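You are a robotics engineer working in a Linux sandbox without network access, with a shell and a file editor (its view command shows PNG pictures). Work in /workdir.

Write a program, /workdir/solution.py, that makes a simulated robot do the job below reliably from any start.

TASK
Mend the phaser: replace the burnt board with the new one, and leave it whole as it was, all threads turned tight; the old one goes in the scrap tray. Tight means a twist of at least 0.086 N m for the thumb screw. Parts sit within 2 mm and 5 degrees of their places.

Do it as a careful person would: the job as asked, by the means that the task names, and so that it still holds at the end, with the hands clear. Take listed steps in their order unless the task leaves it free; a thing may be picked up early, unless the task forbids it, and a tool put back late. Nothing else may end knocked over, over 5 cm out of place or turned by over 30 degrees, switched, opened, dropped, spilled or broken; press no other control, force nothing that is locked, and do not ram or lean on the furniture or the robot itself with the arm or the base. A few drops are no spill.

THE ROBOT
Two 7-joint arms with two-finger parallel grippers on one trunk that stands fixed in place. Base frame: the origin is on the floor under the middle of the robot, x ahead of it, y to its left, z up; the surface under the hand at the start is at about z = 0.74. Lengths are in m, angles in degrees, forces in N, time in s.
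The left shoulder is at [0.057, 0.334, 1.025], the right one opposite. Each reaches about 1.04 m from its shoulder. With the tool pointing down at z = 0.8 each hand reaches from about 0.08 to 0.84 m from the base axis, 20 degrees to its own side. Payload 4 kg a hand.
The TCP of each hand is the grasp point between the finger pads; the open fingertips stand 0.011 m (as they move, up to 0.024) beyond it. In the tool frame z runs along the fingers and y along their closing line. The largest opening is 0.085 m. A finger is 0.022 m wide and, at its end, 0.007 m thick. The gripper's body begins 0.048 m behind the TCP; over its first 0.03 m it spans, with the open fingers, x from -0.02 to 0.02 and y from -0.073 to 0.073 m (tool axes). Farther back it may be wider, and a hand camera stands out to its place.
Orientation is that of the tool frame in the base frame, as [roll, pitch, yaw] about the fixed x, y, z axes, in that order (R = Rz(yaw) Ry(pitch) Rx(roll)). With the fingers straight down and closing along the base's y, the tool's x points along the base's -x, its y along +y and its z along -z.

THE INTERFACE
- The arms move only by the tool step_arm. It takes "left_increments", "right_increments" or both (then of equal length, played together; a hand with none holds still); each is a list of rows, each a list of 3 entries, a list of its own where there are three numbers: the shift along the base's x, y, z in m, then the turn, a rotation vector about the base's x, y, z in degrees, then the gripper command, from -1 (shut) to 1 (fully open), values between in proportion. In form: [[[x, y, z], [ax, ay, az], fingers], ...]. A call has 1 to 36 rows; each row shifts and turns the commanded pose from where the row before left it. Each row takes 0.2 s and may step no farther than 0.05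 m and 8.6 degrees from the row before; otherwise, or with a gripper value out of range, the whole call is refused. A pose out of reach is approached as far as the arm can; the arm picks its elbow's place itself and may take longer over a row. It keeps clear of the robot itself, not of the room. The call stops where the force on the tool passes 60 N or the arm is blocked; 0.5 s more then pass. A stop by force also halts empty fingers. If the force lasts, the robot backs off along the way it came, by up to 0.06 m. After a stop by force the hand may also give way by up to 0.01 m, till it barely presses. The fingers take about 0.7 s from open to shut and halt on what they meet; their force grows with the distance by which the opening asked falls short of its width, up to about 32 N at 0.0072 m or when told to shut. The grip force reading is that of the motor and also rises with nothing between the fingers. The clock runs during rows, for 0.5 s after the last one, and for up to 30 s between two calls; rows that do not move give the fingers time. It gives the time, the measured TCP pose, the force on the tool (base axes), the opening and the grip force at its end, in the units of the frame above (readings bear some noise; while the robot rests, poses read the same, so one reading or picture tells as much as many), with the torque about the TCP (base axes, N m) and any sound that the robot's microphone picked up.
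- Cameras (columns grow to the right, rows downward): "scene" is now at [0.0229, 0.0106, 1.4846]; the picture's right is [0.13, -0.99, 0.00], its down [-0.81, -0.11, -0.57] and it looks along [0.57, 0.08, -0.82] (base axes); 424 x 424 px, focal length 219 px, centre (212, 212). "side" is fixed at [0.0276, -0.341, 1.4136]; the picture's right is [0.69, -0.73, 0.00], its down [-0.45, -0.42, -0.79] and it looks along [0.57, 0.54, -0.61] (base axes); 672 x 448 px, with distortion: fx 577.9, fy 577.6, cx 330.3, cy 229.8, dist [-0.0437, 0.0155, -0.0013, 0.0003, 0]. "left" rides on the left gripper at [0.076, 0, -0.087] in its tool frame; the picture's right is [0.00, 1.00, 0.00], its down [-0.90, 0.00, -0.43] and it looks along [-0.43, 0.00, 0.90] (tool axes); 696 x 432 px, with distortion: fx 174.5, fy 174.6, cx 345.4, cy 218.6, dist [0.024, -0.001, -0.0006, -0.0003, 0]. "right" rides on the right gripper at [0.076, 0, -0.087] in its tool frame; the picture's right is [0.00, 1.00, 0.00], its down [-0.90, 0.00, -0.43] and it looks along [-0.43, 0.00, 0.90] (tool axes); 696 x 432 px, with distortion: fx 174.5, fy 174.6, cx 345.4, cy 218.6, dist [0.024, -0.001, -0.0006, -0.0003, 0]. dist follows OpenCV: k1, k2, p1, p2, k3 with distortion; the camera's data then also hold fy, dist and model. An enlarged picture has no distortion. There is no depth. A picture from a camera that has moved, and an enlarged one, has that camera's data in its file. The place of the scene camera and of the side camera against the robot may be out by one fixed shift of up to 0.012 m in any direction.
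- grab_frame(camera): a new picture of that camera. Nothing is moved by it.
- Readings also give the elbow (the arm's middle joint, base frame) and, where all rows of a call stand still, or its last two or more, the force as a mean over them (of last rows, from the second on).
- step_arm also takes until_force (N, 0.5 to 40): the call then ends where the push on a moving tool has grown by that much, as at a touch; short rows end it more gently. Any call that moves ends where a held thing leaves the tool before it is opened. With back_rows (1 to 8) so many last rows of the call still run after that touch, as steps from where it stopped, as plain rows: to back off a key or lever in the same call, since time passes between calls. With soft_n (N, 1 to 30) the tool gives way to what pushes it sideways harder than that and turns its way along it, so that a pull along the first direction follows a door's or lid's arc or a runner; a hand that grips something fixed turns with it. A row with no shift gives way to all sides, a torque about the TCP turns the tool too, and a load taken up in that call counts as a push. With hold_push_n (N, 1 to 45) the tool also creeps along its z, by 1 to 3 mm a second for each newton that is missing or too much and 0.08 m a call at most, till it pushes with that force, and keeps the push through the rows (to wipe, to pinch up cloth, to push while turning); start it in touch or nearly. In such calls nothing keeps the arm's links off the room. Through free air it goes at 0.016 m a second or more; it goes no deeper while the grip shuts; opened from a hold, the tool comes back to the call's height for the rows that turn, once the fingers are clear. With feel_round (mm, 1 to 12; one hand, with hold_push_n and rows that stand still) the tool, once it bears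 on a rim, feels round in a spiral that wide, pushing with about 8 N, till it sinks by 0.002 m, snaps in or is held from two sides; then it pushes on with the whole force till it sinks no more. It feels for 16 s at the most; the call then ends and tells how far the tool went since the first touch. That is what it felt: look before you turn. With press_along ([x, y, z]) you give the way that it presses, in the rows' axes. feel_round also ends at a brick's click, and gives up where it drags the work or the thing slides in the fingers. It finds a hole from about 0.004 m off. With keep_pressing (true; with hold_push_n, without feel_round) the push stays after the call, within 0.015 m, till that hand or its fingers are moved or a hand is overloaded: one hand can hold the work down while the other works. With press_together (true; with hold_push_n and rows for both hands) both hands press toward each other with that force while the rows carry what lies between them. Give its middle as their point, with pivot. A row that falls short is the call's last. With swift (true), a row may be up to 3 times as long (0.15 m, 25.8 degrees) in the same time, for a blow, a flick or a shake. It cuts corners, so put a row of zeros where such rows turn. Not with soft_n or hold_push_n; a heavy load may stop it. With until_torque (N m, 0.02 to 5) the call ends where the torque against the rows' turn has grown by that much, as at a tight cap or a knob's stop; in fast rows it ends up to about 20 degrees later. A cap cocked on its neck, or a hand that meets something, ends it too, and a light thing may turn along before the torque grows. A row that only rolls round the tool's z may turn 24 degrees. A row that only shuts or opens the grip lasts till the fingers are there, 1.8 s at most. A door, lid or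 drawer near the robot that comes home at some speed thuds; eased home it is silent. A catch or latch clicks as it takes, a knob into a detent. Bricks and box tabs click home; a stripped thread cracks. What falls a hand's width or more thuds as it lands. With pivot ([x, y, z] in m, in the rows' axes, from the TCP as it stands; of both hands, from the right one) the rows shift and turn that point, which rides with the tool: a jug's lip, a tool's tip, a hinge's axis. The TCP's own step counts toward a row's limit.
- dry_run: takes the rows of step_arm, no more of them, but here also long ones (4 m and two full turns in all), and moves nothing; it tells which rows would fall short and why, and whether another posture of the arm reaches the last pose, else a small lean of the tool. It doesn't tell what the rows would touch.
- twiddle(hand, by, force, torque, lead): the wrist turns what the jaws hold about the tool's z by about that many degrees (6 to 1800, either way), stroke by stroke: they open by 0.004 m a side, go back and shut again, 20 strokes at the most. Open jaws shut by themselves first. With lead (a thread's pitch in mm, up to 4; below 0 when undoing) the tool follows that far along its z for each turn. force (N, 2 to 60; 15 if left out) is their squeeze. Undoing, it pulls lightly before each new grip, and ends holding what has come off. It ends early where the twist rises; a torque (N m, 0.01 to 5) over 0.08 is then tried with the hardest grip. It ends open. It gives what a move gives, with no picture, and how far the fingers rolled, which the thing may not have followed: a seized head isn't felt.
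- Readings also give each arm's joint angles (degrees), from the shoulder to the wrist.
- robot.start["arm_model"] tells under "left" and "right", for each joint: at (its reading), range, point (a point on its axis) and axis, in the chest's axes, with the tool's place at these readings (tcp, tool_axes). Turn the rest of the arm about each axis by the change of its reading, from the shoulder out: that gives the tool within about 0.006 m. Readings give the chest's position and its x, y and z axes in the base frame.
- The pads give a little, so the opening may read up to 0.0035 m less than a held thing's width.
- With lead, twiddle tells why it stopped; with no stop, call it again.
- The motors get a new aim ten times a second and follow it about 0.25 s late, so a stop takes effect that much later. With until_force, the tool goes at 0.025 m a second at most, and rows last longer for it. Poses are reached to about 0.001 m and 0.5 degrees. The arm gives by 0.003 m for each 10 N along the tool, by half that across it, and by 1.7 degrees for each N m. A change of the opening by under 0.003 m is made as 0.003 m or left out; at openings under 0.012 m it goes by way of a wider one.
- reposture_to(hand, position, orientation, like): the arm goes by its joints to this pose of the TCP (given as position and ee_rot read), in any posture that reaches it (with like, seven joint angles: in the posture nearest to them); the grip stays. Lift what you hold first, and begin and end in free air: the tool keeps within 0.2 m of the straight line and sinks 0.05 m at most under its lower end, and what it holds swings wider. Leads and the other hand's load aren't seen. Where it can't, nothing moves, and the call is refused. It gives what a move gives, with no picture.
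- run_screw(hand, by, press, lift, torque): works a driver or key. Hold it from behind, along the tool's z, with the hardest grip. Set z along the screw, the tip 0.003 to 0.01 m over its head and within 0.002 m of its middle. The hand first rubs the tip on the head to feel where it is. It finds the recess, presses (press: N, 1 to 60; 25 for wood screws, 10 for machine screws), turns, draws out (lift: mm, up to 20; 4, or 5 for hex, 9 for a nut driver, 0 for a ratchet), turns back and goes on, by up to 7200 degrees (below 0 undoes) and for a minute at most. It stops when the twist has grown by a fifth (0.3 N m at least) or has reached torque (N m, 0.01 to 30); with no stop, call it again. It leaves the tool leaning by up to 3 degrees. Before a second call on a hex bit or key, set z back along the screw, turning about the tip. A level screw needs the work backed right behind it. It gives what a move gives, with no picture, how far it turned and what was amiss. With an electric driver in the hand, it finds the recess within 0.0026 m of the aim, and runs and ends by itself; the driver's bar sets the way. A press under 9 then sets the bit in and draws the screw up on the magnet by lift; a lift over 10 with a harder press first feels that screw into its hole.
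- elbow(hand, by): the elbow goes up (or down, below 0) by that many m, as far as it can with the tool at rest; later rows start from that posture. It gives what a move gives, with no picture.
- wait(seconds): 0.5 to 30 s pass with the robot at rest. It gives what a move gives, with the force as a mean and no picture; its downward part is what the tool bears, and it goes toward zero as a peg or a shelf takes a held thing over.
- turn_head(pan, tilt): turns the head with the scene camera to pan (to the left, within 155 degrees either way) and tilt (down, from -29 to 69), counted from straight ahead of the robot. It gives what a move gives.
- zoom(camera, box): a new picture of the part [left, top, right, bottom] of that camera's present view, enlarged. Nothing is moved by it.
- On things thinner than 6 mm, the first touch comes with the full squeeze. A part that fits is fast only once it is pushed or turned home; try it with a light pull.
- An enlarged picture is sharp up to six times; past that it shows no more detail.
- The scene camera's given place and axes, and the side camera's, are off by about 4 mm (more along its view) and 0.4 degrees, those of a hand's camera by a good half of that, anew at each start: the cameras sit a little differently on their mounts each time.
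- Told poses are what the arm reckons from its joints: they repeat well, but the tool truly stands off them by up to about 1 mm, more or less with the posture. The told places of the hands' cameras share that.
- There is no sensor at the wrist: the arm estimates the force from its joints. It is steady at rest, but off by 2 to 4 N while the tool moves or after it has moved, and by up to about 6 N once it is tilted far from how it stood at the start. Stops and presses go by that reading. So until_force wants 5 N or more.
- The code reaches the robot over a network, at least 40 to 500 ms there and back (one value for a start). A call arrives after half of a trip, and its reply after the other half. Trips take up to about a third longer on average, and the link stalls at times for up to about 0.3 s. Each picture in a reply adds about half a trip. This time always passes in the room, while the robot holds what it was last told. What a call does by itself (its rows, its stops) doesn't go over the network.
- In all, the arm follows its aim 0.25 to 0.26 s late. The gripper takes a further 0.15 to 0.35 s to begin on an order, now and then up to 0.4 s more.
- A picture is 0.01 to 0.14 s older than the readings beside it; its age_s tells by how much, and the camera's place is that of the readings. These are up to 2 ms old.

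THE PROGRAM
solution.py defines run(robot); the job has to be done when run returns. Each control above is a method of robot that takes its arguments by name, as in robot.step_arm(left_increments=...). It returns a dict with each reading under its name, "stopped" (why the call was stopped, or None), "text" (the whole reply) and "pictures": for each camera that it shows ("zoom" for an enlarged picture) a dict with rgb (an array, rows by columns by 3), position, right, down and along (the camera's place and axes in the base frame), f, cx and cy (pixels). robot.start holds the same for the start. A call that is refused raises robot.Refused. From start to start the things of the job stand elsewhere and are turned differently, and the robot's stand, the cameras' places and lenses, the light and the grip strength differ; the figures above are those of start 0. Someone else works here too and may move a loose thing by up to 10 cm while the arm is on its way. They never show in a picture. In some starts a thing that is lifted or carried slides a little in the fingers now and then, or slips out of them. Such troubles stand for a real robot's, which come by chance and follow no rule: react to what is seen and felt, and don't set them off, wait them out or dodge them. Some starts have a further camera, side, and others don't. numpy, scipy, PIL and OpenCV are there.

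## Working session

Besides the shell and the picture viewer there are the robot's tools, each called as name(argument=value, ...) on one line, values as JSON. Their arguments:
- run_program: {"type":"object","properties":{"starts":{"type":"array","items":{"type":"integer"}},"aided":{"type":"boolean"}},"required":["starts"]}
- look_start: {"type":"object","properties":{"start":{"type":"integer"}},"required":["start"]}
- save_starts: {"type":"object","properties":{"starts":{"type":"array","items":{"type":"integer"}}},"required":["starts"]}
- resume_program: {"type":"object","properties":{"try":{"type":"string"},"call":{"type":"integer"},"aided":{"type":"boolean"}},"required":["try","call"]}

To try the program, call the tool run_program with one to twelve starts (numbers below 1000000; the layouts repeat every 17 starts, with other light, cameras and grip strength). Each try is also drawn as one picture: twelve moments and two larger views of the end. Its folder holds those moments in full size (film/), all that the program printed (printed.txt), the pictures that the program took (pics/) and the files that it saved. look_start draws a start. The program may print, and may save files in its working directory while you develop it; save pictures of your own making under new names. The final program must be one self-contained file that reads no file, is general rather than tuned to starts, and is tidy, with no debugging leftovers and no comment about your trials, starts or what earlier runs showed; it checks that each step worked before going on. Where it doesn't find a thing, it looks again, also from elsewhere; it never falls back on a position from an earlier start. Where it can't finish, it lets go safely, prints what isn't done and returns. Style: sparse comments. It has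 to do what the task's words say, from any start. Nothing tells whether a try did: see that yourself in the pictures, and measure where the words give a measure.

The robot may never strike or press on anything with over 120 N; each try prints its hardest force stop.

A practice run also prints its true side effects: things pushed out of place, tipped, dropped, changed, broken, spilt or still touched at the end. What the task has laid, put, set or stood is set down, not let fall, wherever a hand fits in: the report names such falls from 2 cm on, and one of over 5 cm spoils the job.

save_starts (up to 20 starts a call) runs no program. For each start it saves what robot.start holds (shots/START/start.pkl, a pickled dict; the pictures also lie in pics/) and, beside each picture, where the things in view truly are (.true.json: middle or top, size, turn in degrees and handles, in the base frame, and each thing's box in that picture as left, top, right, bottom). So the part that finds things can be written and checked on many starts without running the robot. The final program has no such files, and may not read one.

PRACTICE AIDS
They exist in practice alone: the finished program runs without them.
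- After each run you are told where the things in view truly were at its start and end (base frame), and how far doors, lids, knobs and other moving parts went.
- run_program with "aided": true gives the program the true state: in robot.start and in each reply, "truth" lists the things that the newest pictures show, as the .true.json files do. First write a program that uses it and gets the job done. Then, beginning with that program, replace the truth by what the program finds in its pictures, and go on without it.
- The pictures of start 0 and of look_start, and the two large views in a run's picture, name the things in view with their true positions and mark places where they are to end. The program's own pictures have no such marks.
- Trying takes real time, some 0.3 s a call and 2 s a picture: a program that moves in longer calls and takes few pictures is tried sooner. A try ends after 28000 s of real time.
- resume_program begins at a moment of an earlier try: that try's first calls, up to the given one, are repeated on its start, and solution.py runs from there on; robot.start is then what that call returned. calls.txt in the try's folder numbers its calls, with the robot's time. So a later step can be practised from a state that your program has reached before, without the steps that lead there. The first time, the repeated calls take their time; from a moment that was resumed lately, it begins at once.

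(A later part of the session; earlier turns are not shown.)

```bash
cd /workdir && wc -l src/*.py dev/*.py && cat src/a_head.py src/b_see.py
```

```text
   54 src/a_head.py
  203 src/b_see.py
  101 src/b_things.py
  148 src/c_hand.py
  441 src/d_job.py
   11 dev/build.py
   30 dev/data1.py
   14 dev/last.py
  104 dev/lib.py
   25 dev/t1.py
   13 dev/t2.py
   12 dev/tile.py
  105 dev/trace.py
   31 dev/vl.py
 1292 total
"""Mend the phaser: open it, swap the burnt board for the new one, close it and tighten both thumb screws."""
from collections import namedtuple

import cv2
import numpy as np
from scipy.optimize import least_squares
from scipy.spatial.transform import Rotation as Rot

TABLE = 0.74
UP = np.array([0.0, 0.0, 1.0])
DOWN = Rot.from_euler('xyz', [180, 0, 180], degrees=True)
TIP = 0.024     # from the TCP out to the fingertips
WRIST = 0.3335  # from the fingertips back to the wrist's centre
REACH = 0.726   # from the shoulder to the wrist's centre, with the elbow still bent


class Stuck(Exception):
    """The job can't go on."""


class Lost(Exception):
    """The held thing has left the fingers."""


class Pose(namedtuple('Pose', 'xy z yaw')):
    """Where a thing stands. At yaw 0 its long side runs along y."""

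    def point(self, x=0.0, y=0.0, z=0.0):
        return at(self.xy + turned(self.yaw) @ [x, y], self.z + z)

    def moved(self, x=0.0, y=0.0, z=0.0):
        return Pose(self.point(x, y)[:2], self.z + z, self.yaw)


def turned(yaw):
    c, s = np.cos(np.radians(yaw)), np.sin(np.radians(yaw))
    return np.array([[c, -s], [s, c]])


def wrap(angle, period=360.0):
    return (angle + period / 2) % period - period / 2


def at(xy, z):
    return np.array([xy[0], xy[1], z])


def apart(a, b):
    return float(np.linalg.norm(np.asarray(a)[:2] - np.asarray(b)[:2]))


def attitude(yaw, lean=(0, 0)):
    """The tool pointing down, turned by yaw, then leant by a level rotation vector."""
    return Rot.from_rotvec([lean[0], lean[1], 0], degrees=True) * Rot.from_euler('z', yaw, degrees=True) * DOWN


class View:
    """One picture with its camera."""

    def __init__(self, picture, shift=(0, 0, 0), tool=None):
        self.rgb = picture['rgb']
        self.position = np.array(picture['position'], float) + shift
        self.axes = np.array([picture['right'], picture['down'], picture['along']], float)
        self.focal = np.array([picture['f'], picture.get('fy', picture['f'])], float)
        self.centre = np.array([picture['cx'], picture['cy']], float)
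        self.dist = picture.get('dist')
        self.tool = tool
        self.logs = np.log(cv2.GaussianBlur(self.rgb.astype(np.float32), (0, 0), 0.8) + 12)
        tints = (self.logs - self.logs[..., 1:2])[::4, ::4].reshape(-1, 3)
        greys = tints[np.abs(tints).max(1) < 0.2]
        if len(greys) > 0.05 * len(tints):
            self.logs -= np.median(greys, axis=0)

    def project(self, points):
        local = (np.asarray(points) - self.position) @ self.axes.T
        xy = local[..., :2] / np.maximum(local[..., 2:], 1e-3)
        if self.dist is not None:
            r2 = np.minimum((xy ** 2).sum(-1, keepdims=True), 9)
            xy = xy * (1 + self.dist[0] * r2 + self.dist[1] * r2 ** 2)
        return xy * self.focal + self.centre

    def sample(self, points):
        """The logarithms of red, green and blue where a grid of points is seen."""
        pixels = (self.project(points) - 0.5).astype(np.float32)
        return cv2.remap(self.logs, pixels, None, cv2.INTER_LINEAR, borderMode=cv2.BORDER_REPLICATE)

    def shows(self, points):
        """Which points lie in the picture and aren't behind the camera's own fingers."""
        pixels = self.project(points)
        seen = ((pixels > 2) & (pixels < np.array(self.rgb.shape[1::-1]) - 2)).all(-1)
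        if self.tool:
            position, rot, width = self.tool
            eye, ray = rot.inv().apply(self.position - position), (points - self.position) @ rot.as_matrix()
            for back, low, high in ((0.012, 0.0255, 0.009), (0.014, 0.016, 0.021), (0.021, -0.012, 0.04)):
                for side in (-1, 1):
                    corners = np.array([[-back, side * (width / 2 - 0.001), -0.05], [back, side * (width / 2 + high), low]])
                    first, second = (corners[0] - eye) / (ray + 1e-9), (corners[1] - eye) / (ray + 1e-9)
                    seen &= np.minimum(first, second).max(-1) > np.minimum(np.maximum(first, second).min(-1), 1)
        return seen

    def box(self, point, half):
        """The part of the picture that shows this much to either side of a point."""
        height, width = self.rgb.shape[:2]
        u, v = self.project(point)
        across = half * self.focal[0] / ((point - self.position) @ self.axes[2])
        across = int(np.clip(across, width / 12, width / 2 - 1))
        tall = int(round(across * height / width))
        u, v = int(np.clip(u, across, width - across)), int(np.clip(v, tall, height - tall))
        return [u - across, v - tall, u + across, v + tall]


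Blob = namedtuple('Blob', 'xy long short yaw fill')


class Plan:
    """A view laid flat on a level plane, with its colours sorted."""

    def __init__(self, view, xy, half, z, cell):
        self.cell, self.origin = cell, np.asarray(xy)[:2] - half
        steps = np.arange(int(2 * half / cell) + 1) * cell
        self.grid = np.dstack([*np.meshgrid(self.origin[0] + steps, self.origin[1] + steps), np.full((len(steps),) * 2, z)])
        self.logs, self.seen = view.sample(self.grid), view.shows(self.grid)
        red, green, blue = self.logs.transpose(2, 0, 1)
        self.warm, self.yellow, self.light = red - green, green - blue, self.logs.max(-1)
        self.red = self.seen & (self.warm > 0.37) & (self.yellow < 0.3 * self.warm)
        self.orange = self.seen & (self.warm > 0.37) & ~self.red
        self.wood = self.seen & (self.warm > 0.1) & (self.warm < 0.37) & (self.yellow > 0.2)
        self.green = self.seen & (self.warm < -0.17) & (self.yellow > 0.12)

    def dark(self, size, by=0.5):
        """Patches narrower than a size that are darker than what lies round them."""
        kernel = np.ones((int(size / self.cell) | 1,) * 2, np.uint8)
        return self.seen & (cv2.morphologyEx(self.light, cv2.MORPH_BLACKHAT, kernel) > by)

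    def blobs(self, mask, tidy=0.002):
        size = max(1, int(round(tidy / self.cell))) | 1
        mask = cv2.morphologyEx(mask.astype(np.uint8), cv2.MORPH_OPEN, np.ones((size, size), np.uint8))
        found = []
        for outline in cv2.findContours(mask, cv2.RETR_LIST, cv2.CHAIN_APPROX_SIMPLE)[0]:
            area = -cv2.contourArea(outline, True)
            if area > 3:
                middle, (a, b), angle = cv2.minAreaRect(outline)
                found.append(Blob(self.origin + np.array(middle) * self.cell, (max(a, b) + 1) * self.cell,
                                  (min(a, b) + 1) * self.cell, wrap(angle + 90 * (a > b), 180), area / (a * b)))
        return found

    def share(self, mask, xy, inner, outer):
        """How much of a ring round a point lies in a mask."""
        distance = np.linalg.norm(self.grid[..., :2] - xy, axis=-1)
        ring = self.seen & (distance >= inner) & (distance <= outer)
        return mask[ring].mean() if ring.any() else 0.0


# An outline is a table of edge points: x, y, z, the outward normal's x and y, and 1 if the thing's
# side blurs that edge when it faces the camera.
def rectangle(width, length, z, walled=0, corner=0.0015, y=0.0, step=0.002):
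    points = []
    for side in (-1, 1):
        points += [[side * width / 2, y + t, z, side, 0, walled] for t in np.arange(corner - length / 2, length / 2 - corner + 1e-6, step)]
        points += [[t, y + side * length / 2, z, 0, side, walled] for t in np.arange(corner - width / 2, width / 2 - corner + 1e-6, step)]
    return np.array(points)


def circle(radius, z, walled=0, y=0.0, count=32):
    angle = np.arange(count) * 2 * np.pi / count
    return np.array([[radius * c, y + radius * s, z, c, s, walled] for c, s in zip(np.cos(angle), np.sin(angle))])


def placed(outline, pose):
    turn = turned(pose.yaw)
    points = np.c_[outline[:, :2] @ turn.T + pose.xy, outline[:, 2] + pose.z]
    return points, np.c_[outline[:, 3:5] @ turn.T, np.zeros(len(outline))]


def edges(view, outline, pose, span):
    """The usable points of an outline, offsets across it, and the contrast at each offset."""
    points, normals = placed(outline, pose)
    usable = view.shows(points) & ((outline[:, 5] == 0) | (((view.position - points) * normals).sum(1) < 0.003))
    if usable.sum() < 8:
        return None
    points, normals = points[usable], normals[usable]
    step = 0.5 * np.median(np.linalg.norm(points - view.position, axis=1)) / view.focal[0]
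    offsets = np.arange(-int(span / step) - 4, int(span / step) + 5) * step
    grid = points[:, None] + offsets[:, None] * normals[:, None]
    along = 3 * step * np.cross(normals, UP)[:, None]
    logs = sum(view.sample(grid + k * along) for k in (-1, 0, 1)) / 3
    return usable, offsets[3:-3], np.linalg.norm(logs[:, 6:] - logs[:, :-6], axis=-1)


def align(view, outline, pose, span, swing, rise):
    """The pose near a guess at which an outline meets the most contrast, and that contrast."""
    sight = view.position - pose.point()
    found = edges(view, outline, pose, span + (np.radians(swing) + rise / sight[2]) * np.abs(outline[:, :2]).max())
    if found is None:
        return pose, 0.0
    usable, offsets, contrast = found
    contrast = cv2.blur(np.tanh(contrast / 0.4), (3, 1))
    points, normals = placed(outline[usable], pose)
    arms = points - pose.point()
    effects = np.c_[normals[:, :2], np.radians(np.cross(arms, normals)[:, 2]), (arms * normals).sum(1) / sight[2]]
    ranges = [np.linspace(-limit, limit, count if limit else 1) for limit, count in ((span, 17), (span, 17), (swing, 9), (rise, 9))]
    tries = np.array(np.meshgrid(*ranges)).reshape(4, -1).T
    index = np.clip(np.round((tries @ effects.T - offsets[0]) / (offsets[1] - offsets[0])).astype(int), 0, len(offsets) - 1)
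    scores = contrast[np.arange(len(points)), index].sum(1)
    x, y, turn, up = tries[scores.argmax()]
    return Pose(pose.xy + [x, y] + up * sight[:2] / sight[2], pose.z + up, pose.yaw + turn), scores.max()


def edge_points(view, outline, pose, span):
    """The points of an outline that show an edge close by, the rays to those edges, and how many were usable."""
    found = edges(view, outline, pose, span)
    if found is None:
        return outline[:0], np.zeros((0, 3)), len(outline)
    usable, offsets, contrast = found
    index = (contrast * (1 - 0.5 * (offsets / span) ** 2)).argmax(1).clip(1, len(offsets) - 2)
    before, peak, after = (contrast[np.arange(len(index)), index + k] for k in (-1, 0, 1))
    sharp = (peak > 0.07) & (peak >= before) & (peak >= after)
    offset = offsets[index] + (offsets[1] - offsets[0]) * (after - before) / (2 * np.maximum(2 * peak - before - after, 1e-6))
    points, normals = placed(outline[usable], pose)
    return outline[usable][sharp], (points + offset[:, None] * normals - view.position)[sharp], usable.sum()


def misses(points, rays, eye, pose):
    """How far outside an outline's points the rays pass."""
    spots, normals = placed(points, pose)
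    return ((eye + rays * ((spots[:, 2] - eye[2]) / rays[:, 2])[:, None] - spots) * normals).sum(1)


def fit(view, outline, pose, span=0.0024, swing=2.0, rise=0.0):
    """Fit an outline to a view. Gives the pose and the share of the outline that was seen in its place."""
    pose = align(view, outline, pose, span, swing, rise)[0]
    for window in (0.0012, 0.0007, 0.0005):
        points, rays, count = edge_points(view, outline, pose, window)
        if len(points) < 8:
            return pose, 0.0

        def varied(v):
            return Pose(pose.xy + v[:2] / 1000, pose.z + bool(rise) * v[2] / 1000, pose.yaw + bool(swing) * v[3])

        result = least_squares(lambda v: np.r_[1000 * misses(points, rays, view.position, varied(v)), 0.05 * v],
                               np.zeros(4), loss='cauchy', f_scale=0.2)
        pose = varied(result.x)
    return pose, (np.abs(result.fun[:-4]) < 0.35).sum() / count


def camera_error(views, outline, poses, z):
    """How far a hand's camera sits off its told place, in tool axes, from views of one thing at several rolls."""
    found = [edge_points(view, outline, pose, 0.0006) for view, pose in zip(views, poses)]
    xy, yaw = np.mean([pose.xy for pose in poses], axis=0), poses[0].yaw

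    def residuals(v):
        return 1000 * np.concatenate([
            misses(points, rays, view.position + view.tool[1].apply(v[:3] / 1000), Pose(xy + v[3:5] / 1000, z, yaw + turn))
            for view, (points, rays, _), turn in zip(views, found, v[5:])])

    rough = least_squares(residuals, np.zeros(5 + len(views)))
    return least_squares(residuals, rough.x, loss='cauchy', f_scale=0.2).x[:3] / 1000
```

```bash
cd /workdir && cat src/b_things.py src/c_hand.py
```

```text
# Heights are those of the pedal's rim, the plate's top, a board's top face and a screw head's underside.
RIM = TABLE + 0.0685
PLATE_ON, PLATE_DOWN = RIM + 0.003, TABLE + 0.0065
BOARD_IN, BOARD_DOWN = RIM - 0.0194, TABLE + 0.0085
BLOCK_TOP, TRAY_FLOOR = TABLE + 0.018, TABLE + 0.004
SCREW_AT, SOCKETS_AT, PLUG_AT, PARKED_AT = 0.0525, 0.014, 0.022, 0.022
SHANK, PITCH = 0.009, 0.0007

PAD = rectangle(0.0337, 0.0435, 0.0085, corner=0.003)
LID = rectangle(0.058, 0.118, 0, corner=0.005, step=0.003)
PLATE_HOLES = [circle(0.00255, 0, y=side * SCREW_AT, count=16) for side in (-1, 1)]
CLOSED = np.vstack([LID[np.abs(LID[:, 0]) > 0.013], PAD[PAD[:, 3] == 0]])
CASE = np.vstack([LID, rectangle(0.053, 0.113, 0, corner=0.003, step=0.003),
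                  *(circle(0.002, 0, y=side * SCREW_AT, count=16) for side in (-1, 1))])
SOCKETS = np.vstack([rectangle(0.0205, 0.0049, -0.0208, corner=0.0008, y=SOCKETS_AT + PLUG_AT, step=0.001),
                     rectangle(0.0115, 0.0049, -0.0208, corner=0.0008, y=SOCKETS_AT - PLUG_AT, step=0.001)])
BOARD = rectangle(0.044, 0.058, 0, step=0.0015)
HEAD = circle(0.0082, 0.0122, count=48)
BLOCK_HOLES = [circle(0.0026, 0, y=side * PARKED_AT, count=16) for side in (-1, 1)]


def spot_plates(plan):
    found = []
    for pad in plan.blobs(plan.dark(0.05) & ~plan.orange, 0.006):
        if 0.034 < pad.long < 0.06 and 0.026 < pad.short < 0.052 and pad.fill > 0.7:
            ends = [min(plan.share(plan.orange, pad.xy + turned(pad.yaw + turn) @ [0, side * 0.038], 0, 0.008)
                        for side in (-1, 1)) for turn in (0, 90)]
            if max(ends) > 0.4:
                found.append(pad._replace(yaw=wrap(pad.yaw + 90 * np.argmax(ends), 180)))
    return found


def spot_pedals(plan):
    """Plates with the wooden jig round them rather than the white of a card."""
    return [pad for pad in spot_plates(plan) if plan.share(plan.wood, pad.xy, 0.04, 0.08) > 0.12
            and plan.share(~plan.wood & (plan.light > np.percentile(plan.light[plan.orange], 90)), pad.xy, 0.07, 0.1) < 0.4]


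def spot_blocks(plan):
    return [b for b in plan.blobs(plan.wood, 0.004) if 0.076 < b.long < 0.098 and 0.03 < b.short < 0.068 and b.fill > 0.55]


def spot_trays(plan):
    return [b for b in plan.blobs(plan.red, 0.004) if 0.1 < b.long < 0.16 and 0.06 < b.short < 0.14]


def spot_new_boards(plan):
    return [cap for cap in plan.blobs(plan.red | plan.orange, 0.004) if 0.012 < cap.short and cap.long < 0.036
            and plan.share(plan.green, cap.xy, 0.013, 0.024) > 0.12]


def spot_burnt_boards(plan):
    return [b for b in plan.blobs(plan.dark(0.075, 0.4), 0.006) if 0.014 < b.short and b.long < 0.08
            and plan.share(plan.orange, b.xy, 0.026, 0.036) < 0.4 and plan.share(plan.green, b.xy, 0, 0.024) < 0.4]


# level: how far above the thing's height its spotted part lies; half: how much of the table a close look takes in
Thing = namedtuple('Thing', 'name outline spot level half')
PEDAL = Thing('pedal', CLOSED, spot_pedals, 0.007, 0.08)
PLATE = Thing('back plate', np.vstack([LID, PAD[PAD[:, 3] == 0], *PLATE_HOLES]), spot_plates, 0.007, 0.08)
BLOCK = Thing('screw block', rectangle(0.044, 0.084, 0), spot_blocks, -0.004, 0.07)
TRAY = Thing('scrap tray', None, spot_trays, 0.012, 0.2)
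NEW_BOARD = Thing('new board', BOARD, spot_new_boards, 0.01, 0.07)
BURNT_BOARD = Thing('burnt board', BOARD, spot_burnt_boards, 0.003, 0.07)


def spot(view, thing, guess, within):
    """The rough pose of the thing that lies nearest to a guess, or None."""
    cell = max(0.0006, np.linalg.norm(guess.point() - view.position) / view.focal[0] * 0.7)
    found = thing.spot(Plan(view, guess.xy, within + 0.08, guess.z + thing.level, cell))
    blob = min((b for b in found if apart(b.xy, guess.xy) < within), key=lambda b: apart(b.xy, guess.xy), default=None)
    return blob and Pose(blob.xy, guess.z, guess.yaw + wrap(blob.yaw - guess.yaw, 180))


def measure(view, thing, guess, rise):
    """The exact pose of a thing in a close view, or None."""
    rough = spot(view, thing, guess, 0.04)
    if rough is None:
        return None
    if thing.outline is BOARD:
        span = 0.004 if thing is NEW_BOARD else 0.012
        rough = max((align(view, BOARD, rough._replace(yaw=yaw), span, 4, 0) for yaw in range(-90, 90, 9)), key=lambda r: r[1])[0]
    pose, share = fit(view, thing.outline, rough, 0.003, 2, rise)
    return pose if share > 0.55 else None


def long_end(view, board):
    """The board's pose with y toward the long one of its two white plug marks, or None if they can't be told apart."""
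    def marked(pose):
        lines = [(side * x, PLUG_AT + y, 0, 1) for side in (-1, 1) for x in (0.008, 0.009, 0.01) for y in (-0.0021, 0.0021)]
        lines += [(side * x, end * PLUG_AT + y, 1, 0) for side in (-1, 1) for x, end in ((0.011, 1), (0.006, -1))
                  for y in (-0.001, 0, 0.001)]
        across = np.array([-0.001, 0.001, -0.0003, 0, 0.0003])
        red = view.sample(np.array([[pose.point(x + t * dx, y + t * dy) for t in across] for x, y, dx, dy in lines]))[..., 0]
        return np.clip(red[:, 2:].max(1) - red[:, :2].max(1), 0, 0.3).mean()

    flipped = board._replace(yaw=wrap(board.yaw + 180))
    lead = marked(board) - marked(flipped)
    return None if abs(lead) < 0.06 else board if lead > 0 else flipped


class Hand:
    """One arm. Its positions are those of the point between the fingertips."""

    def __init__(self, robot, side):
        self.robot, self.side = robot, side
        self.sign = 1 if side == 'left' else -1
        self.shoulder = np.array([0.06, 0.335 * self.sign, 1.025])
        self.camera_shift = np.zeros(3)
        self.held = None
        self.read(robot.wait(seconds=0.5))
        self.opening = self.width
        self.sync()
        self.wide = View(robot.grab_frame(camera=side)['pictures'][side])
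        self.mount = self.rot.inv().apply(self.wide.position - self.pos), self.rot.inv().apply(self.wide.axes)

    def read(self, reply):
        self.reply = reply
        self.rot = Rot.from_euler('xyz', reply[self.side + '_ee_rot'], degrees=True)
        self.pos = reply[self.side + '_position'] + TIP * self.rot.apply(UP)
        self.width = reply[self.side + '_width']
        return reply

    def sync(self):
        """Take the measured pose for the commanded one."""
        self.aim, self.aim_rot = self.pos.copy(), self.rot
        tilt = np.cross(-UP, self.rot.apply(UP))[:2]
        self.lean = tilt * np.degrees(np.arcsin(min(np.linalg.norm(tilt), 1))) / max(np.linalg.norm(tilt), 1e-9)
        upright = Rot.from_rotvec([*-self.lean, 0], degrees=True) * self.rot * DOWN.inv()
        about = self.sign * (140 - self.reply[self.side + '_joint angles'][6])
        self.yaw = about + wrap(upright.as_rotvec(degrees=True)[2] - about)

    def yaw_for(self, yaw, period=360.0):
        """The smallest equivalent of a yaw that the wrist can roll to, or None."""
        options = [y for y in wrap(yaw, period) + period * np.arange(-2, 3) if -15 <= y * self.sign <= 280]
        return min(options, key=abs, default=None)

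    def reaches(self, point, lean=(0, 0)):
        return np.linalg.norm(point - WRIST * attitude(0, lean).apply(UP) - self.shoulder) <= REACH

    def lean_for(self, point, axis=None):
        """The least lean, about a given level axis or the best one, that brings a point within reach."""
        away = (point - self.shoulder)[:2]
        best = np.array([away[1], -away[0]]) / np.linalg.norm(away)
        axis = best if axis is None else axis * np.copysign(1, axis @ best)
        return next((angle * axis for angle in np.arange(0, 45, 0.25) if self.reaches(point, angle * axis)), 45 * axis)

    def row(self, point=None, rot=None):
        """The row that takes the commanded pose there."""
        point, rot = self.aim if point is None else point, self.aim_rot if rot is None else rot
        turn = np.round((rot * self.aim_rot.inv()).as_rotvec(degrees=True), 1)
        rot = Rot.from_rotvec(turn, degrees=True) * self.aim_rot
        swing = TIP * (rot.apply(UP) - self.aim_rot.apply(UP))
        shift = np.round(point - self.aim - swing, 4)
        self.aim, self.aim_rot = self.aim + shift + swing, rot
        return [shift.tolist(), turn.tolist(), float(np.clip(self.opening / 0.0425 - 1, -1, 1))]

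    def rows(self, point=None, yaw=None, lean=None, step=0.03, turn=8.0):
        start, yaw0, lean0 = self.aim.copy(), self.yaw, self.lean
        point = start if point is None else np.asarray(point, float)
        self.yaw = yaw0 if yaw is None else yaw
        self.lean = lean0 if lean is None else np.asarray(lean, float)
        angle = abs(self.yaw - yaw0) + np.linalg.norm(self.lean - lean0)
        count = max(1, int(np.ceil(max(np.linalg.norm(point - start) / step, angle / turn))))
        return [self.row(start + t * (point - start), attitude(yaw0 + t * (self.yaw - yaw0), lean0 + t * (self.lean - lean0)))
                for t in np.arange(1, count + 1) / count]

    def roll_rows(self, yaw, rise=0.0):
        """Quick rows that only roll about the tool's z."""
        count = max(1, int(np.ceil(abs(yaw - self.yaw) / 23.5)))
        turn, self.yaw = Rot.from_euler('z', (self.yaw - yaw) / count, degrees=True), yaw
        return [self.row(point, self.aim_rot * turn) for point in np.linspace(self.aim, self.aim + rise * UP, count + 1)[1:]]

    def grip_row(self, opening):
        self.opening = opening
        return [self.row()]

    def play(self, rows, **options):
        """Run rows; tells whether they were stopped."""
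        for first in range(0, len(rows), 36):
            stopped = self.read(self.robot.step_arm(**{self.side + '_increments': rows[first:first + 36]}, **options))['stopped']
            if stopped or 'hold_push_n' in options:
                self.sync()
            if self.held and (self.width < 0.008 or 'left the tool' in (stopped or '')):
                self.held = None
                raise Lost()
            if stopped:
                return True
        return False

    def go(self, rows):
        if self.play(rows + [self.row()]):
            raise Stuck(f'the {self.side} arm was stopped ({self.reply["stopped"]})')

    def move(self, point=None, yaw=None, lean=None, step=0.03):
        self.go(self.rows(point, yaw, lean, step))

    def roll(self, yaw):
        if abs(yaw - self.yaw) > 1:
            self.go(self.roll_rows(yaw))

    def grip(self, opening):
        if opening > 0:
            self.held = None
        self.play(self.grip_row(opening))

    def settle(self, point):
        """Go to a point and trim off what the arm misses it by."""
        self.move(point, step=0.01)
        for _ in range(3):
            if apart(self.pos, point) < 0.0003:
                break
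            self.aim[:2] += 0.7 * (self.pos - self.aim)[:2]
            self.move(point)

    def touch(self, z, force=6, step=0.002):
        """Go down to a height; tells whether something was met first."""
        return self.play(self.rows(at(self.aim, z), step=step), until_force=force)

    def twiddle(self, **options):
        self.read(self.robot.twiddle(hand=self.side, **options))
        self.sync()
        return self.reply['stopped'] or ''

    def hold(self, pose):
        """Note where a gripped thing sits in the fingers."""
        self.held = self.rot.inv().apply(pose.point() - self.pos), pose.yaw - self.yaw

    def carried(self):
        point = self.pos + self.rot.apply(self.held[0])
        return Pose(point[:2], point[2], self.yaw + self.held[1])

    def grip_for(self, pose):
        """The fingertips' place, yaw and lean that bring the held thing to a pose, as level as it is now."""
        yaw = self.yaw_for(pose.yaw - self.held[1])
        yaw = self.yaw + wrap(pose.yaw - self.held[1] - self.yaw) if yaw is None else yaw
        lean = turned(yaw - self.yaw) @ self.lean
        return pose.point() - attitude(yaw, lean).apply(self.held[0]), yaw, lean

    def look(self, point=None, half=None):
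        """A picture from the hand's camera, enlarged round a point if one is given."""
        if point is None:
            picture = self.robot.grab_frame(camera=self.side)['pictures'][self.side]
        else:
            self.wide.position, self.wide.axes = self.pos + self.rot.apply(self.mount[0]), self.rot.apply(self.mount[1])
            picture = self.robot.zoom(camera=self.side, box=self.wide.box(point, half))['pictures']['zoom']
        return View(picture, self.rot.apply(self.camera_shift), (self.pos - TIP * self.rot.apply(UP), self.rot, self.width))
```

```bash
cd /workdir && cat src/d_job.py
```

```text
# grip: the fingertips' height over the thing's own; hang: how far it reaches below that height
Grasp = namedtuple('Grasp', 'opening width grip hang radius')
BY_HEAD = Grasp(0.027, 0.0165, 0.002, SHANK, 0.01)
BY_PAD = Grasp(0.06, 0.044, 0.002, 0.0065, 0.066)
BY_CAP = Grasp(0.028, 0.018, 0.0035, 0.0085, 0.037)
STROKE = 270.0
TORQUE = 0.15


class Job:
    def __init__(self, robot):
        self.robot = robot
        self.right, self.left = self.hands = Hand(robot, 'right'), Hand(robot, 'left')
        self.pedal = None
        self.seen = {}

    # Moving about

    def park(self, hand):
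        home = np.array([0.36, 0.36 * hand.sign, 1.03])
        if np.linalg.norm(hand.aim - home) > 0.01:
            if hand.aim[2] < RIM + 0.04:
                hand.move(at(hand.aim, RIM + 0.04))
            hand.roll(0)
            hand.move(home, 0, (0, 0), step=0.045)

    def travel(self, hand, goal, yaw=None, lean=None, hang=0.0, radius=0.05):
        """Cross the table low, rising only over the pedal, and stop above a goal."""
        self.park(self.left if hand is self.right else self.right)
        start, yaw0, lean0 = hand.aim.copy(), hand.yaw, hand.lean
        yaw, lean = yaw0 if yaw is None else yaw, lean0 if lean is None else np.asarray(lean, float)
        pace = 0.02 if hand.held else 0.035
        count = int(np.ceil(max(np.linalg.norm(goal - start) / pace, (abs(yaw - yaw0) + np.linalg.norm(lean - lean0)) / 8, 1)))
        t = np.linspace(0, 1, count + 1)[:, None]
        path = start + t * (goal - start)
        local = np.abs((path[:, :2] - self.pedal.xy) @ turned(self.pedal.yaw)) - [0.05, 0.08]
        floor = hang + np.where(np.linalg.norm(np.maximum(local, 0), axis=1) < radius, RIM + 0.022, TABLE + 0.04)
        gaps = np.linalg.norm(path[:, None, :2] - path[None, :, :2], axis=-1)
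        path[:, 2] = np.maximum(path[:, 2], (floor - np.maximum(gaps - pace, 0)).max(1))
        rows = hand.rows(path[0], step=0.01) if path[0, 2] > start[2] + 0.001 else []
        for point, share in zip(path[1:], t[1:, 0]):
            rows += hand.rows(point, yaw0 + share * (yaw - yaw0), lean0 + share * (lean - lean0), step=0.045, turn=8.4)
        hand.go(rows)

    def hover(self, hand, point, yaw=0.0):
        if abs(yaw - hand.yaw) > 40:
            hand.move(at(hand.aim, max(hand.aim[2], TABLE + 0.06)))
            hand.roll(yaw)
        self.travel(hand, point, yaw, hand.lean_for(point))

    def nearer(self, *points):
        """The hand that reaches all of these points with the least lean."""
        return min(self.hands, key=lambda hand: max(np.linalg.norm(hand.lean_for(point)) for point in points))

    # Looking

    def overview(self, point=(0.55, 0.0), half=0.42):
        """An enlarged picture from the head, with both arms out of its way."""
        for hand in self.hands:
            self.park(hand)
        self.robot.turn_head(pan=float(np.degrees(np.arctan2(point[1], point[0]))), tilt=50)
        wide = View(self.robot.grab_frame(camera='scene')['pictures']['scene'])
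        return View(self.robot.zoom(camera='scene', box=wide.box(at(point, TABLE), half))['pictures']['zoom'])

    def find(self, thing, guess, within=0.45):
        """Search from the head, then with it turned, then from the hands."""
        def views():
            yield self.overview()
            yield self.overview(guess.xy, 0.25)
            for side in (1, -1):
                yield self.overview((0.55, 0.25 * side), 0.3)
            for hand in self.hands:
                hand.move([0.45, 0.12 * hand.sign, 1.03])
                yield hand.look(at(guess.xy, TABLE), 0.4)
                self.park(hand)

        for view in views():
            pose = spot(view, thing, guess, within)
            if pose and (self.pedal is None or pose.xy[0] < self.pedal.xy[0] + 0.19):
                self.seen[thing.name] = pose
                return pose
        raise Stuck(f"the {thing.name} can't be found")

    def locate(self, hand, thing, guess=None):
        """Hover over a thing and measure it, following it if it has been moved."""
        guess = guess or self.seen[thing.name]
        for attempt in range(6):
            aside = turned(120 * attempt) @ [-0.025, 0] * (attempt > 1)
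            self.hover(hand, at(guess.xy + aside, guess.z + 0.07))
            view = hand.look(guess.point(), thing.half)
            pose = measure(view, thing, guess, 0.003)
            if pose and thing is NEW_BOARD:
                pose = long_end(view, pose)
            if pose and apart(pose.xy, guess.xy) < 0.02:
                self.seen[thing.name] = pose
                return pose
            guess = pose or spot(hand.look(), thing, guess, 0.14) or self.find(thing, guess)
        raise Stuck(f"the {thing.name} can't be made out")

    def calibrate(self, hand):
        """Learn where the hand's camera really sits by seeing the pedal from opposite sides."""
        for attempt in range(3):
            hand.grip(0.085)
            self.hover(hand, at(self.pedal.xy, PLATE_ON + 0.075 + 0.01 * attempt))
            views, poses = [], []
            for yaw in (0, hand.sign * (180 - 30 * attempt)):
                hand.roll(yaw)
                views.append(hand.look(at(self.pedal.xy, PLATE_ON), 0.085))
                poses.append(measure(views[-1], PEDAL, self.pedal._replace(z=PLATE_ON), 0.008))
            hand.roll(0)
            if all(poses):
                hand.camera_shift += camera_error(views, CLOSED, poses, PLATE_ON)
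                self.pedal = self.locate(hand, PEDAL, self.pedal._replace(z=PLATE_ON))._replace(z=RIM)
                return
        raise Stuck("the pedal can't be made out")

    def see_case(self, hand, over=None):
        """Measure the open pedal from above."""
        for attempt in range(3):
            self.hover(hand, self.pedal.point(0.012 * attempt, SOCKETS_AT / 2, 0.07))
            view = hand.look(self.pedal.point(), 0.08)
            pose, share = fit(view, CASE, self.pedal, 0.004, 3, 0.002)
            if share > 0.5:
                self.pedal = pose
                return view
        raise Stuck("the open pedal can't be made out")

    def free_spot(self, hands, radius):
        """The bare piece of table nearest to the pedal that these hands reach."""
        plan = Plan(self.overview(), self.pedal.xy, 0.45, TABLE, 0.004)
        distance = np.linalg.norm(plan.grid[..., :2] - self.pedal.xy, axis=-1)
        before = plan.grid[..., 0] < self.pedal.xy[0]
        colour = np.dstack([plan.warm / 0.09, plan.yellow / 0.09, plan.light / 0.45])
        table = np.median(colour[plan.seen & before & (distance > 0.1) & (distance < 0.2)], axis=0)
        bare = plan.seen & (np.abs(colour - table).max(-1) < 1) & (np.abs(plan.light - cv2.medianBlur(plan.light, 5)) < 0.15)
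        room = cv2.distanceTransform(np.pad(bare, 1).astype(np.uint8), cv2.DIST_L2, 5)[1:-1, 1:-1] * plan.cell
        fits = before & (room > radius + 0.025)
        for point in plan.grid[fits][np.argsort(distance[fits])]:
            if point[0] > 0.3 and all(hand.reaches(point + 0.1 * UP) for hand in hands):
                return point[:2]
        raise Stuck('there is no free place on the table')

    # Handling

    def pick(self, hand, pose, grasp, outline, yaw, lean):
        """Grip a thing that has just been measured; tells whether it is held."""
        grip = pose.point(z=grasp.grip)
        hand.grip(grasp.opening)
        hand.roll(yaw)
        hand.move(grip + 0.022 * UP, yaw, lean)
        if not hand.touch(grip[2], 8, 0.004):
            there, share = fit(hand.look(pose.point(), 0.05), outline, pose, 0.003, 3 * (outline is not HEAD))
            if share > 0.3:
                hand.settle(grip)
                hand.grip(0)
                if abs(hand.width - grasp.width) < 0.003:
                    hand.hold(pose)
                    return True
                hand.grip(grasp.opening)
        hand.move(grip + 0.03 * UP)
        return False

    def carry(self, hand, grasp, pose, above):
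        goal, yaw, lean = hand.grip_for(pose)
        self.travel(hand, goal + above * UP, yaw, lean, grasp.grip + grasp.hang, grasp.radius)
        if hand.aim[2] > goal[2] + above + 0.002:
            hand.move(goal + above * UP, step=0.01)

    def check_grip(self, hand, outline, rise):
        """See where the held thing sits now; tells whether it could be seen."""
        expected = hand.carried()
        view = hand.look(expected.point(), 0.05 if len(outline) < 150 else 0.075)
        pose, share = fit(view, outline, expected, 0.004, 6 * (outline is not HEAD), rise)
        if share > 0.4:
            hand.hold(pose)
        return share > 0.4

    def insert(self, hand, pose, depth, push, slack):
        """Lower the held part into its seat, feeling round if it catches; tells whether it got there."""
        goal, yaw, lean = hand.grip_for(pose)
        hand.move(goal + (depth + 0.004) * UP, yaw, lean, step=0.01)
        hand.settle(goal + (depth + 0.002) * UP)
        hand.touch(goal[2] - 0.002 - 0.0003 * push, push)
        if hand.pos[2] > goal[2] + slack:
            hand.play([hand.row()] * 3, hold_push_n=max(push, 8), feel_round=3)
        return hand.pos[2] < goal[2] + slack

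    def release(self, hand, grasp):
        hand.grip(grasp.opening)
        hand.move(hand.aim + 0.025 * UP)

    def set_down(self, hand, grasp, pose):
        """Carry the held thing to a place and let go of it where it stands."""
        self.carry(hand, grasp, pose, 0.012)
        hand.touch(hand.grip_for(pose)[0][2] - 0.008)
        standing = hand.carried()._replace(z=pose.z)
        self.release(hand, grasp)
        return standing

    def patiently(self, step, *arguments):
        """Repeat a step, which looks afresh each time, until it reports success."""
        for _ in range(6):
            try:
                if step(*arguments):
                    return
            except Lost:
                for hand in self.hands:
                    if hand.opening == 0:
                        hand.grip(0.04)
        raise Stuck('it failed time and again')

    # The screws

    def screw_hand(self, side):
        return self.nearer(self.pedal.point(0, side * SCREW_AT, 0.025))

    def see_head(self, hand, guess, lean):
        """Measure a standing screw from just above it, or give None."""
        hand.grip(BY_HEAD.opening)
        hand.roll(0)
        self.travel(hand, guess.point(z=0.036), 0, lean)
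        pose, share = fit(hand.look(guess.point(z=0.012), 0.04), HEAD, guess, 0.003, 0)
        return pose if share > 0.4 else None

    def strokes(self, hand, count, way):
        """Spin a loose screw, clockwise from above if way is 1, following its thread."""
        ends = sorted((0, hand.sign * STROKE), reverse=way > 0)
        for _ in range(count):
            rows = hand.grip_row(BY_HEAD.opening) + hand.roll_rows(ends[0]) + [hand.row()] + hand.grip_row(0)
            hand.go(rows + hand.roll_rows(ends[1], -way * PITCH * STROKE / 360))

    def undo_screw(self, side):
        hand, seat = self.screw_hand(side), self.pedal.moved(0, side * SCREW_AT)._replace(z=PLATE_ON)
        lean = hand.lean_for(seat.point(z=0.02))
        screw = self.see_head(hand, seat, lean)
        if not screw or not self.pick(hand, screw, BY_HEAD, HEAD, 0, lean):
            return False
        hand.held = None
        self.strokes(hand, 7, -1)
        for _ in range(4):
            if 'come off' in hand.twiddle(by=-720, lead=-PITCH * 1000):
                hand.opening = 0
                hand.hold(Pose(hand.pos[:2], hand.pos[2] - BY_HEAD.grip, 0))
                return True
        raise Stuck("a thumb screw doesn't come out")

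    def park_screw(self, side):
        hand = self.screw_hand(side)
        hand.move(hand.aim + 0.012 * UP, step=0.004)
        hand.roll(0)
        hand.hold(hand.carried()._replace(yaw=0))
        for _ in range(4):
            block = self.seen[BLOCK.name]
            self.carry(hand, BY_HEAD, block.moved(0, side * PARKED_AT)._replace(yaw=0), 0.045)
            found = measure(hand.look(block.point(), BLOCK.half), BLOCK, block, 0)
            self.seen[BLOCK.name] = found or spot(hand.look(), BLOCK, block, 0.14) or block
            if found and apart(found.xy, block.xy) < 0.02:
                self.check_grip(hand, HEAD, 0)
                if self.insert(hand, found.moved(0, side * PARKED_AT)._replace(yaw=0), SHANK, 6, 0.003):
                    self.release(hand, BY_HEAD)
                    return True
        raise Stuck("a thumb screw doesn't go into the block")

    def start_screw(self, side):
        hand = self.screw_hand(side)
        lean = hand.lean_for(self.pedal.point(0, side * SCREW_AT, 0.023))
        block = self.locate(hand, BLOCK)
        screw = self.see_head(hand, block.moved(0, side * PARKED_AT)._replace(z=BLOCK_TOP, yaw=0), lean)
        if not screw or not self.pick(hand, screw, BY_HEAD, HEAD, 0, lean):
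            return False
        seat = self.pedal.moved(0, side * SCREW_AT)._replace(z=PLATE_ON, yaw=0)
        self.carry(hand, BY_HEAD, seat, 0.03)
        hole, share = fit(hand.look(seat.point(z=0.015), 0.04), circle(0.00255, 0), seat, 0.003, 0)
        self.check_grip(hand, HEAD, 0)
        if share > 0.5 and self.insert(hand, hole.moved(z=0.0045), 0.0045, 6, 0.002):
            self.seen['hole'] = hole
            hand.held = None
            return True
        raise Stuck("a thumb screw doesn't go into its hole")

    def tighten_screw(self, side):
        hand, hole = self.screw_hand(side), self.seen['hole']
        lean = hand.lean_for(hole.point(z=0.02))
        hand.grip(BY_HEAD.opening)
        hand.move(lean=lean)
        hand.settle(hole.point(z=0.0045 + BY_HEAD.grip))
        self.strokes(hand, 6, 1)
        for _ in range(4):
            if 'torque asked' in hand.twiddle(by=900, lead=PITCH * 1000, torque=TORQUE):
                self.release(hand, BY_HEAD)
                return True
        raise Stuck("a thumb screw doesn't tighten")

    # The plate

    def plate_hand(self):
        return self.nearer(self.pedal.point(z=0.04))

    def pick_plate(self):
        hand = self.plate_hand()
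        hand.grip(0.085)
        plate = self.locate(hand, PLATE)
        lean = hand.lean_for(self.pedal.point(z=0.03), turned(self.pedal.yaw)[:, 1])
        yaw = hand.yaw_for(plate.yaw, 180)
        return self.pick(hand, plate, BY_PAD, PLATE.outline, yaw, turned(yaw - self.pedal.yaw) @ lean)

    def take_plate_off(self):
        hand = self.plate_hand()
        place = Pose(self.free_spot([hand], BY_PAD.radius), PLATE_DOWN, self.pedal.yaw)
        self.seen[PLATE.name] = self.pedal._replace(z=PLATE_ON)
        if not self.pick_plate():
            return False
        self.seen[PLATE.name] = self.set_down(hand, BY_PAD, place)
        return True

    def put_plate_on(self):
        hand = self.plate_hand()
        self.see_case(hand)
        if not self.pick_plate():
            return False
        seat = self.pedal.moved(z=0.003)
        self.carry(hand, BY_PAD, seat, 0.012)
        self.check_grip(hand, PLATE.outline, 0.002)
        seated = self.insert(hand, seat, 0.003, 6, 0.0007)
        self.release(hand, BY_PAD)
        self.seen[PLATE.name] = seat
        plate = self.locate(hand, PLATE)
        self.pedal = plate._replace(z=RIM)
        return True

    # The boards

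    def brace(self):
        """Press the pedal down with the left fingers on its rim, so that it stays in its jig."""
        hand, end = self.left, turned(self.pedal.yaw)[:, 1]
        yaw, lean = self.pedal.yaw + 90, -60 * turned(self.pedal.yaw)[:, 0]
        press = self.pedal.point(0, 0.047) + attitude(yaw, lean).apply([0.011, 0, 0.003])
        hand.opening = 0.049
        hand.move(press + at(0.08 * end, 0.07), yaw, lean, step=0.04)
        hand.move(press + 0.01 * UP, step=0.02)
        if not hand.touch(press[2] - 0.006):
            raise Stuck("the pedal's rim isn't felt")
        hand.move(hand.aim - 0.004 * UP)

    def unbrace(self):
        self.left.move(self.left.aim + 0.012 * UP)
        self.left.move(self.left.aim + at(0.08 * turned(self.pedal.yaw)[:, 1], 0.06))
        self.left.move([0.36, 0.36, 1.03], 0, (0, 0), step=0.045)

    def pull_burnt_board(self):
        hand = self.right
        hand.grip(0.085)
        view = self.see_case(hand)
        board, share = fit(view, BOARD, self.pedal.moved(0, SOCKETS_AT, BOARD_IN - RIM))
        if share < 0.4:
            return False
        lean = hand.lean_for(board.point(z=0.05), turned(board.yaw)[:, 1])
        if not self.pick(hand, board, BY_CAP, BOARD, board.yaw, lean):
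            return False
        self.brace()
        try:
            hand.move(hand.aim + 0.016 * UP, step=0.002)
        finally:
            self.unbrace()
        return True

    def scrap_burnt_board(self):
        hand = self.right
        for _ in range(4):
            tray = self.seen[TRAY.name]
            self.carry(hand, BY_CAP, tray._replace(z=TRAY_FLOOR + BY_CAP.hang), 0.04)
            found = spot(hand.look(), TRAY, tray, 0.14)
            self.seen[TRAY.name] = found or tray
            if found and apart(found.xy, tray.xy) < 0.015:
                self.set_down(hand, BY_CAP, found._replace(z=TRAY_FLOOR + BY_CAP.hang))
                return True
        raise Stuck("the scrap tray can't be made out")

    def board_grips(self, hand, board, seat):
        """The ways in which a hand can take the board from where it lies to a seat: cost, yaw and lean."""
        for flip in (0, 180):
            start, end = hand.yaw_for(board.yaw + flip), hand.yaw_for(seat.yaw + flip)
            for angle in sorted(np.arange(-12, 12.1, 0.5), key=abs) if None not in (start, end) else ():
                first, last = angle * turned(start)[:, 1], angle * turned(end)[:, 1]
                if hand.reaches(board.point(z=0.05), first) and hand.reaches(seat.point(z=0.055), last):
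                    yield abs(angle) + abs(start) / 400 + abs(end) / 200, start, first
                    break

    def fit_new_board(self):
        board, seat = self.seen[NEW_BOARD.name], self.pedal.moved(0, SOCKETS_AT, BOARD_IN - RIM)
        hand = self.nearer(board.point(z=0.05), seat.point(z=0.055))
        hand.grip(0.05)
        self.see_case(hand)
        board = self.locate(hand, NEW_BOARD)
        seat = self.pedal.moved(0, SOCKETS_AT, BOARD_IN - RIM)
        _, yaw, lean = min(self.board_grips(hand, board, seat), key=lambda way: way[0])
        if not self.pick(hand, board, BY_CAP, BOARD, yaw, lean):
            return False
        self.carry(hand, BY_CAP, seat, 0.035)
        self.check_grip(hand, BOARD, 0.002)
        seated = self.insert(hand, seat, 0.007, 22, 0.0012)
        self.release(hand, BY_CAP)
        view = self.see_case(hand)
        there, share = fit(view, BOARD, self.pedal.moved(0, SOCKETS_AT, BOARD_IN - RIM), 0.003, 3, 0.004)
        return True

    # The whole job

    def look_round(self):
        self.pedal = self.find(PEDAL, Pose(np.array([0.4, 0.0]), PLATE_ON, 0))._replace(z=RIM)
        view = self.overview()
        for thing, z in ((BLOCK, BLOCK_TOP), (TRAY, TRAY_FLOOR), (NEW_BOARD, BOARD_DOWN)):
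            guess = self.pedal._replace(z=z)
            self.seen[thing.name] = spot(view, thing, guess, 0.45) or self.find(thing, guess)
        for hand in (self.left, self.right):
            self.calibrate(hand)
        return True

    def steps(self):
        yield 'find the parts', self.look_round
        for side in (-1, 1):
            yield 'undo a screw', self.undo_screw, side
            yield 'park a screw', self.park_screw, side
        yield 'take the plate off', self.take_plate_off
        yield 'pull the burnt board', self.pull_burnt_board
        yield 'scrap the burnt board', self.scrap_burnt_board
        yield 'fit the new board', self.fit_new_board
        yield 'put the plate on', self.put_plate_on
        for side in (1, -1):
            yield 'start a screw', self.start_screw, side
            yield 'tighten a screw', self.tighten_screw, side


def run(robot):
    job = Job(robot)
    for name, step, *arguments in job.steps():
        job.patiently(step, *arguments)
    for hand in job.hands:
        job.park(hand)
```

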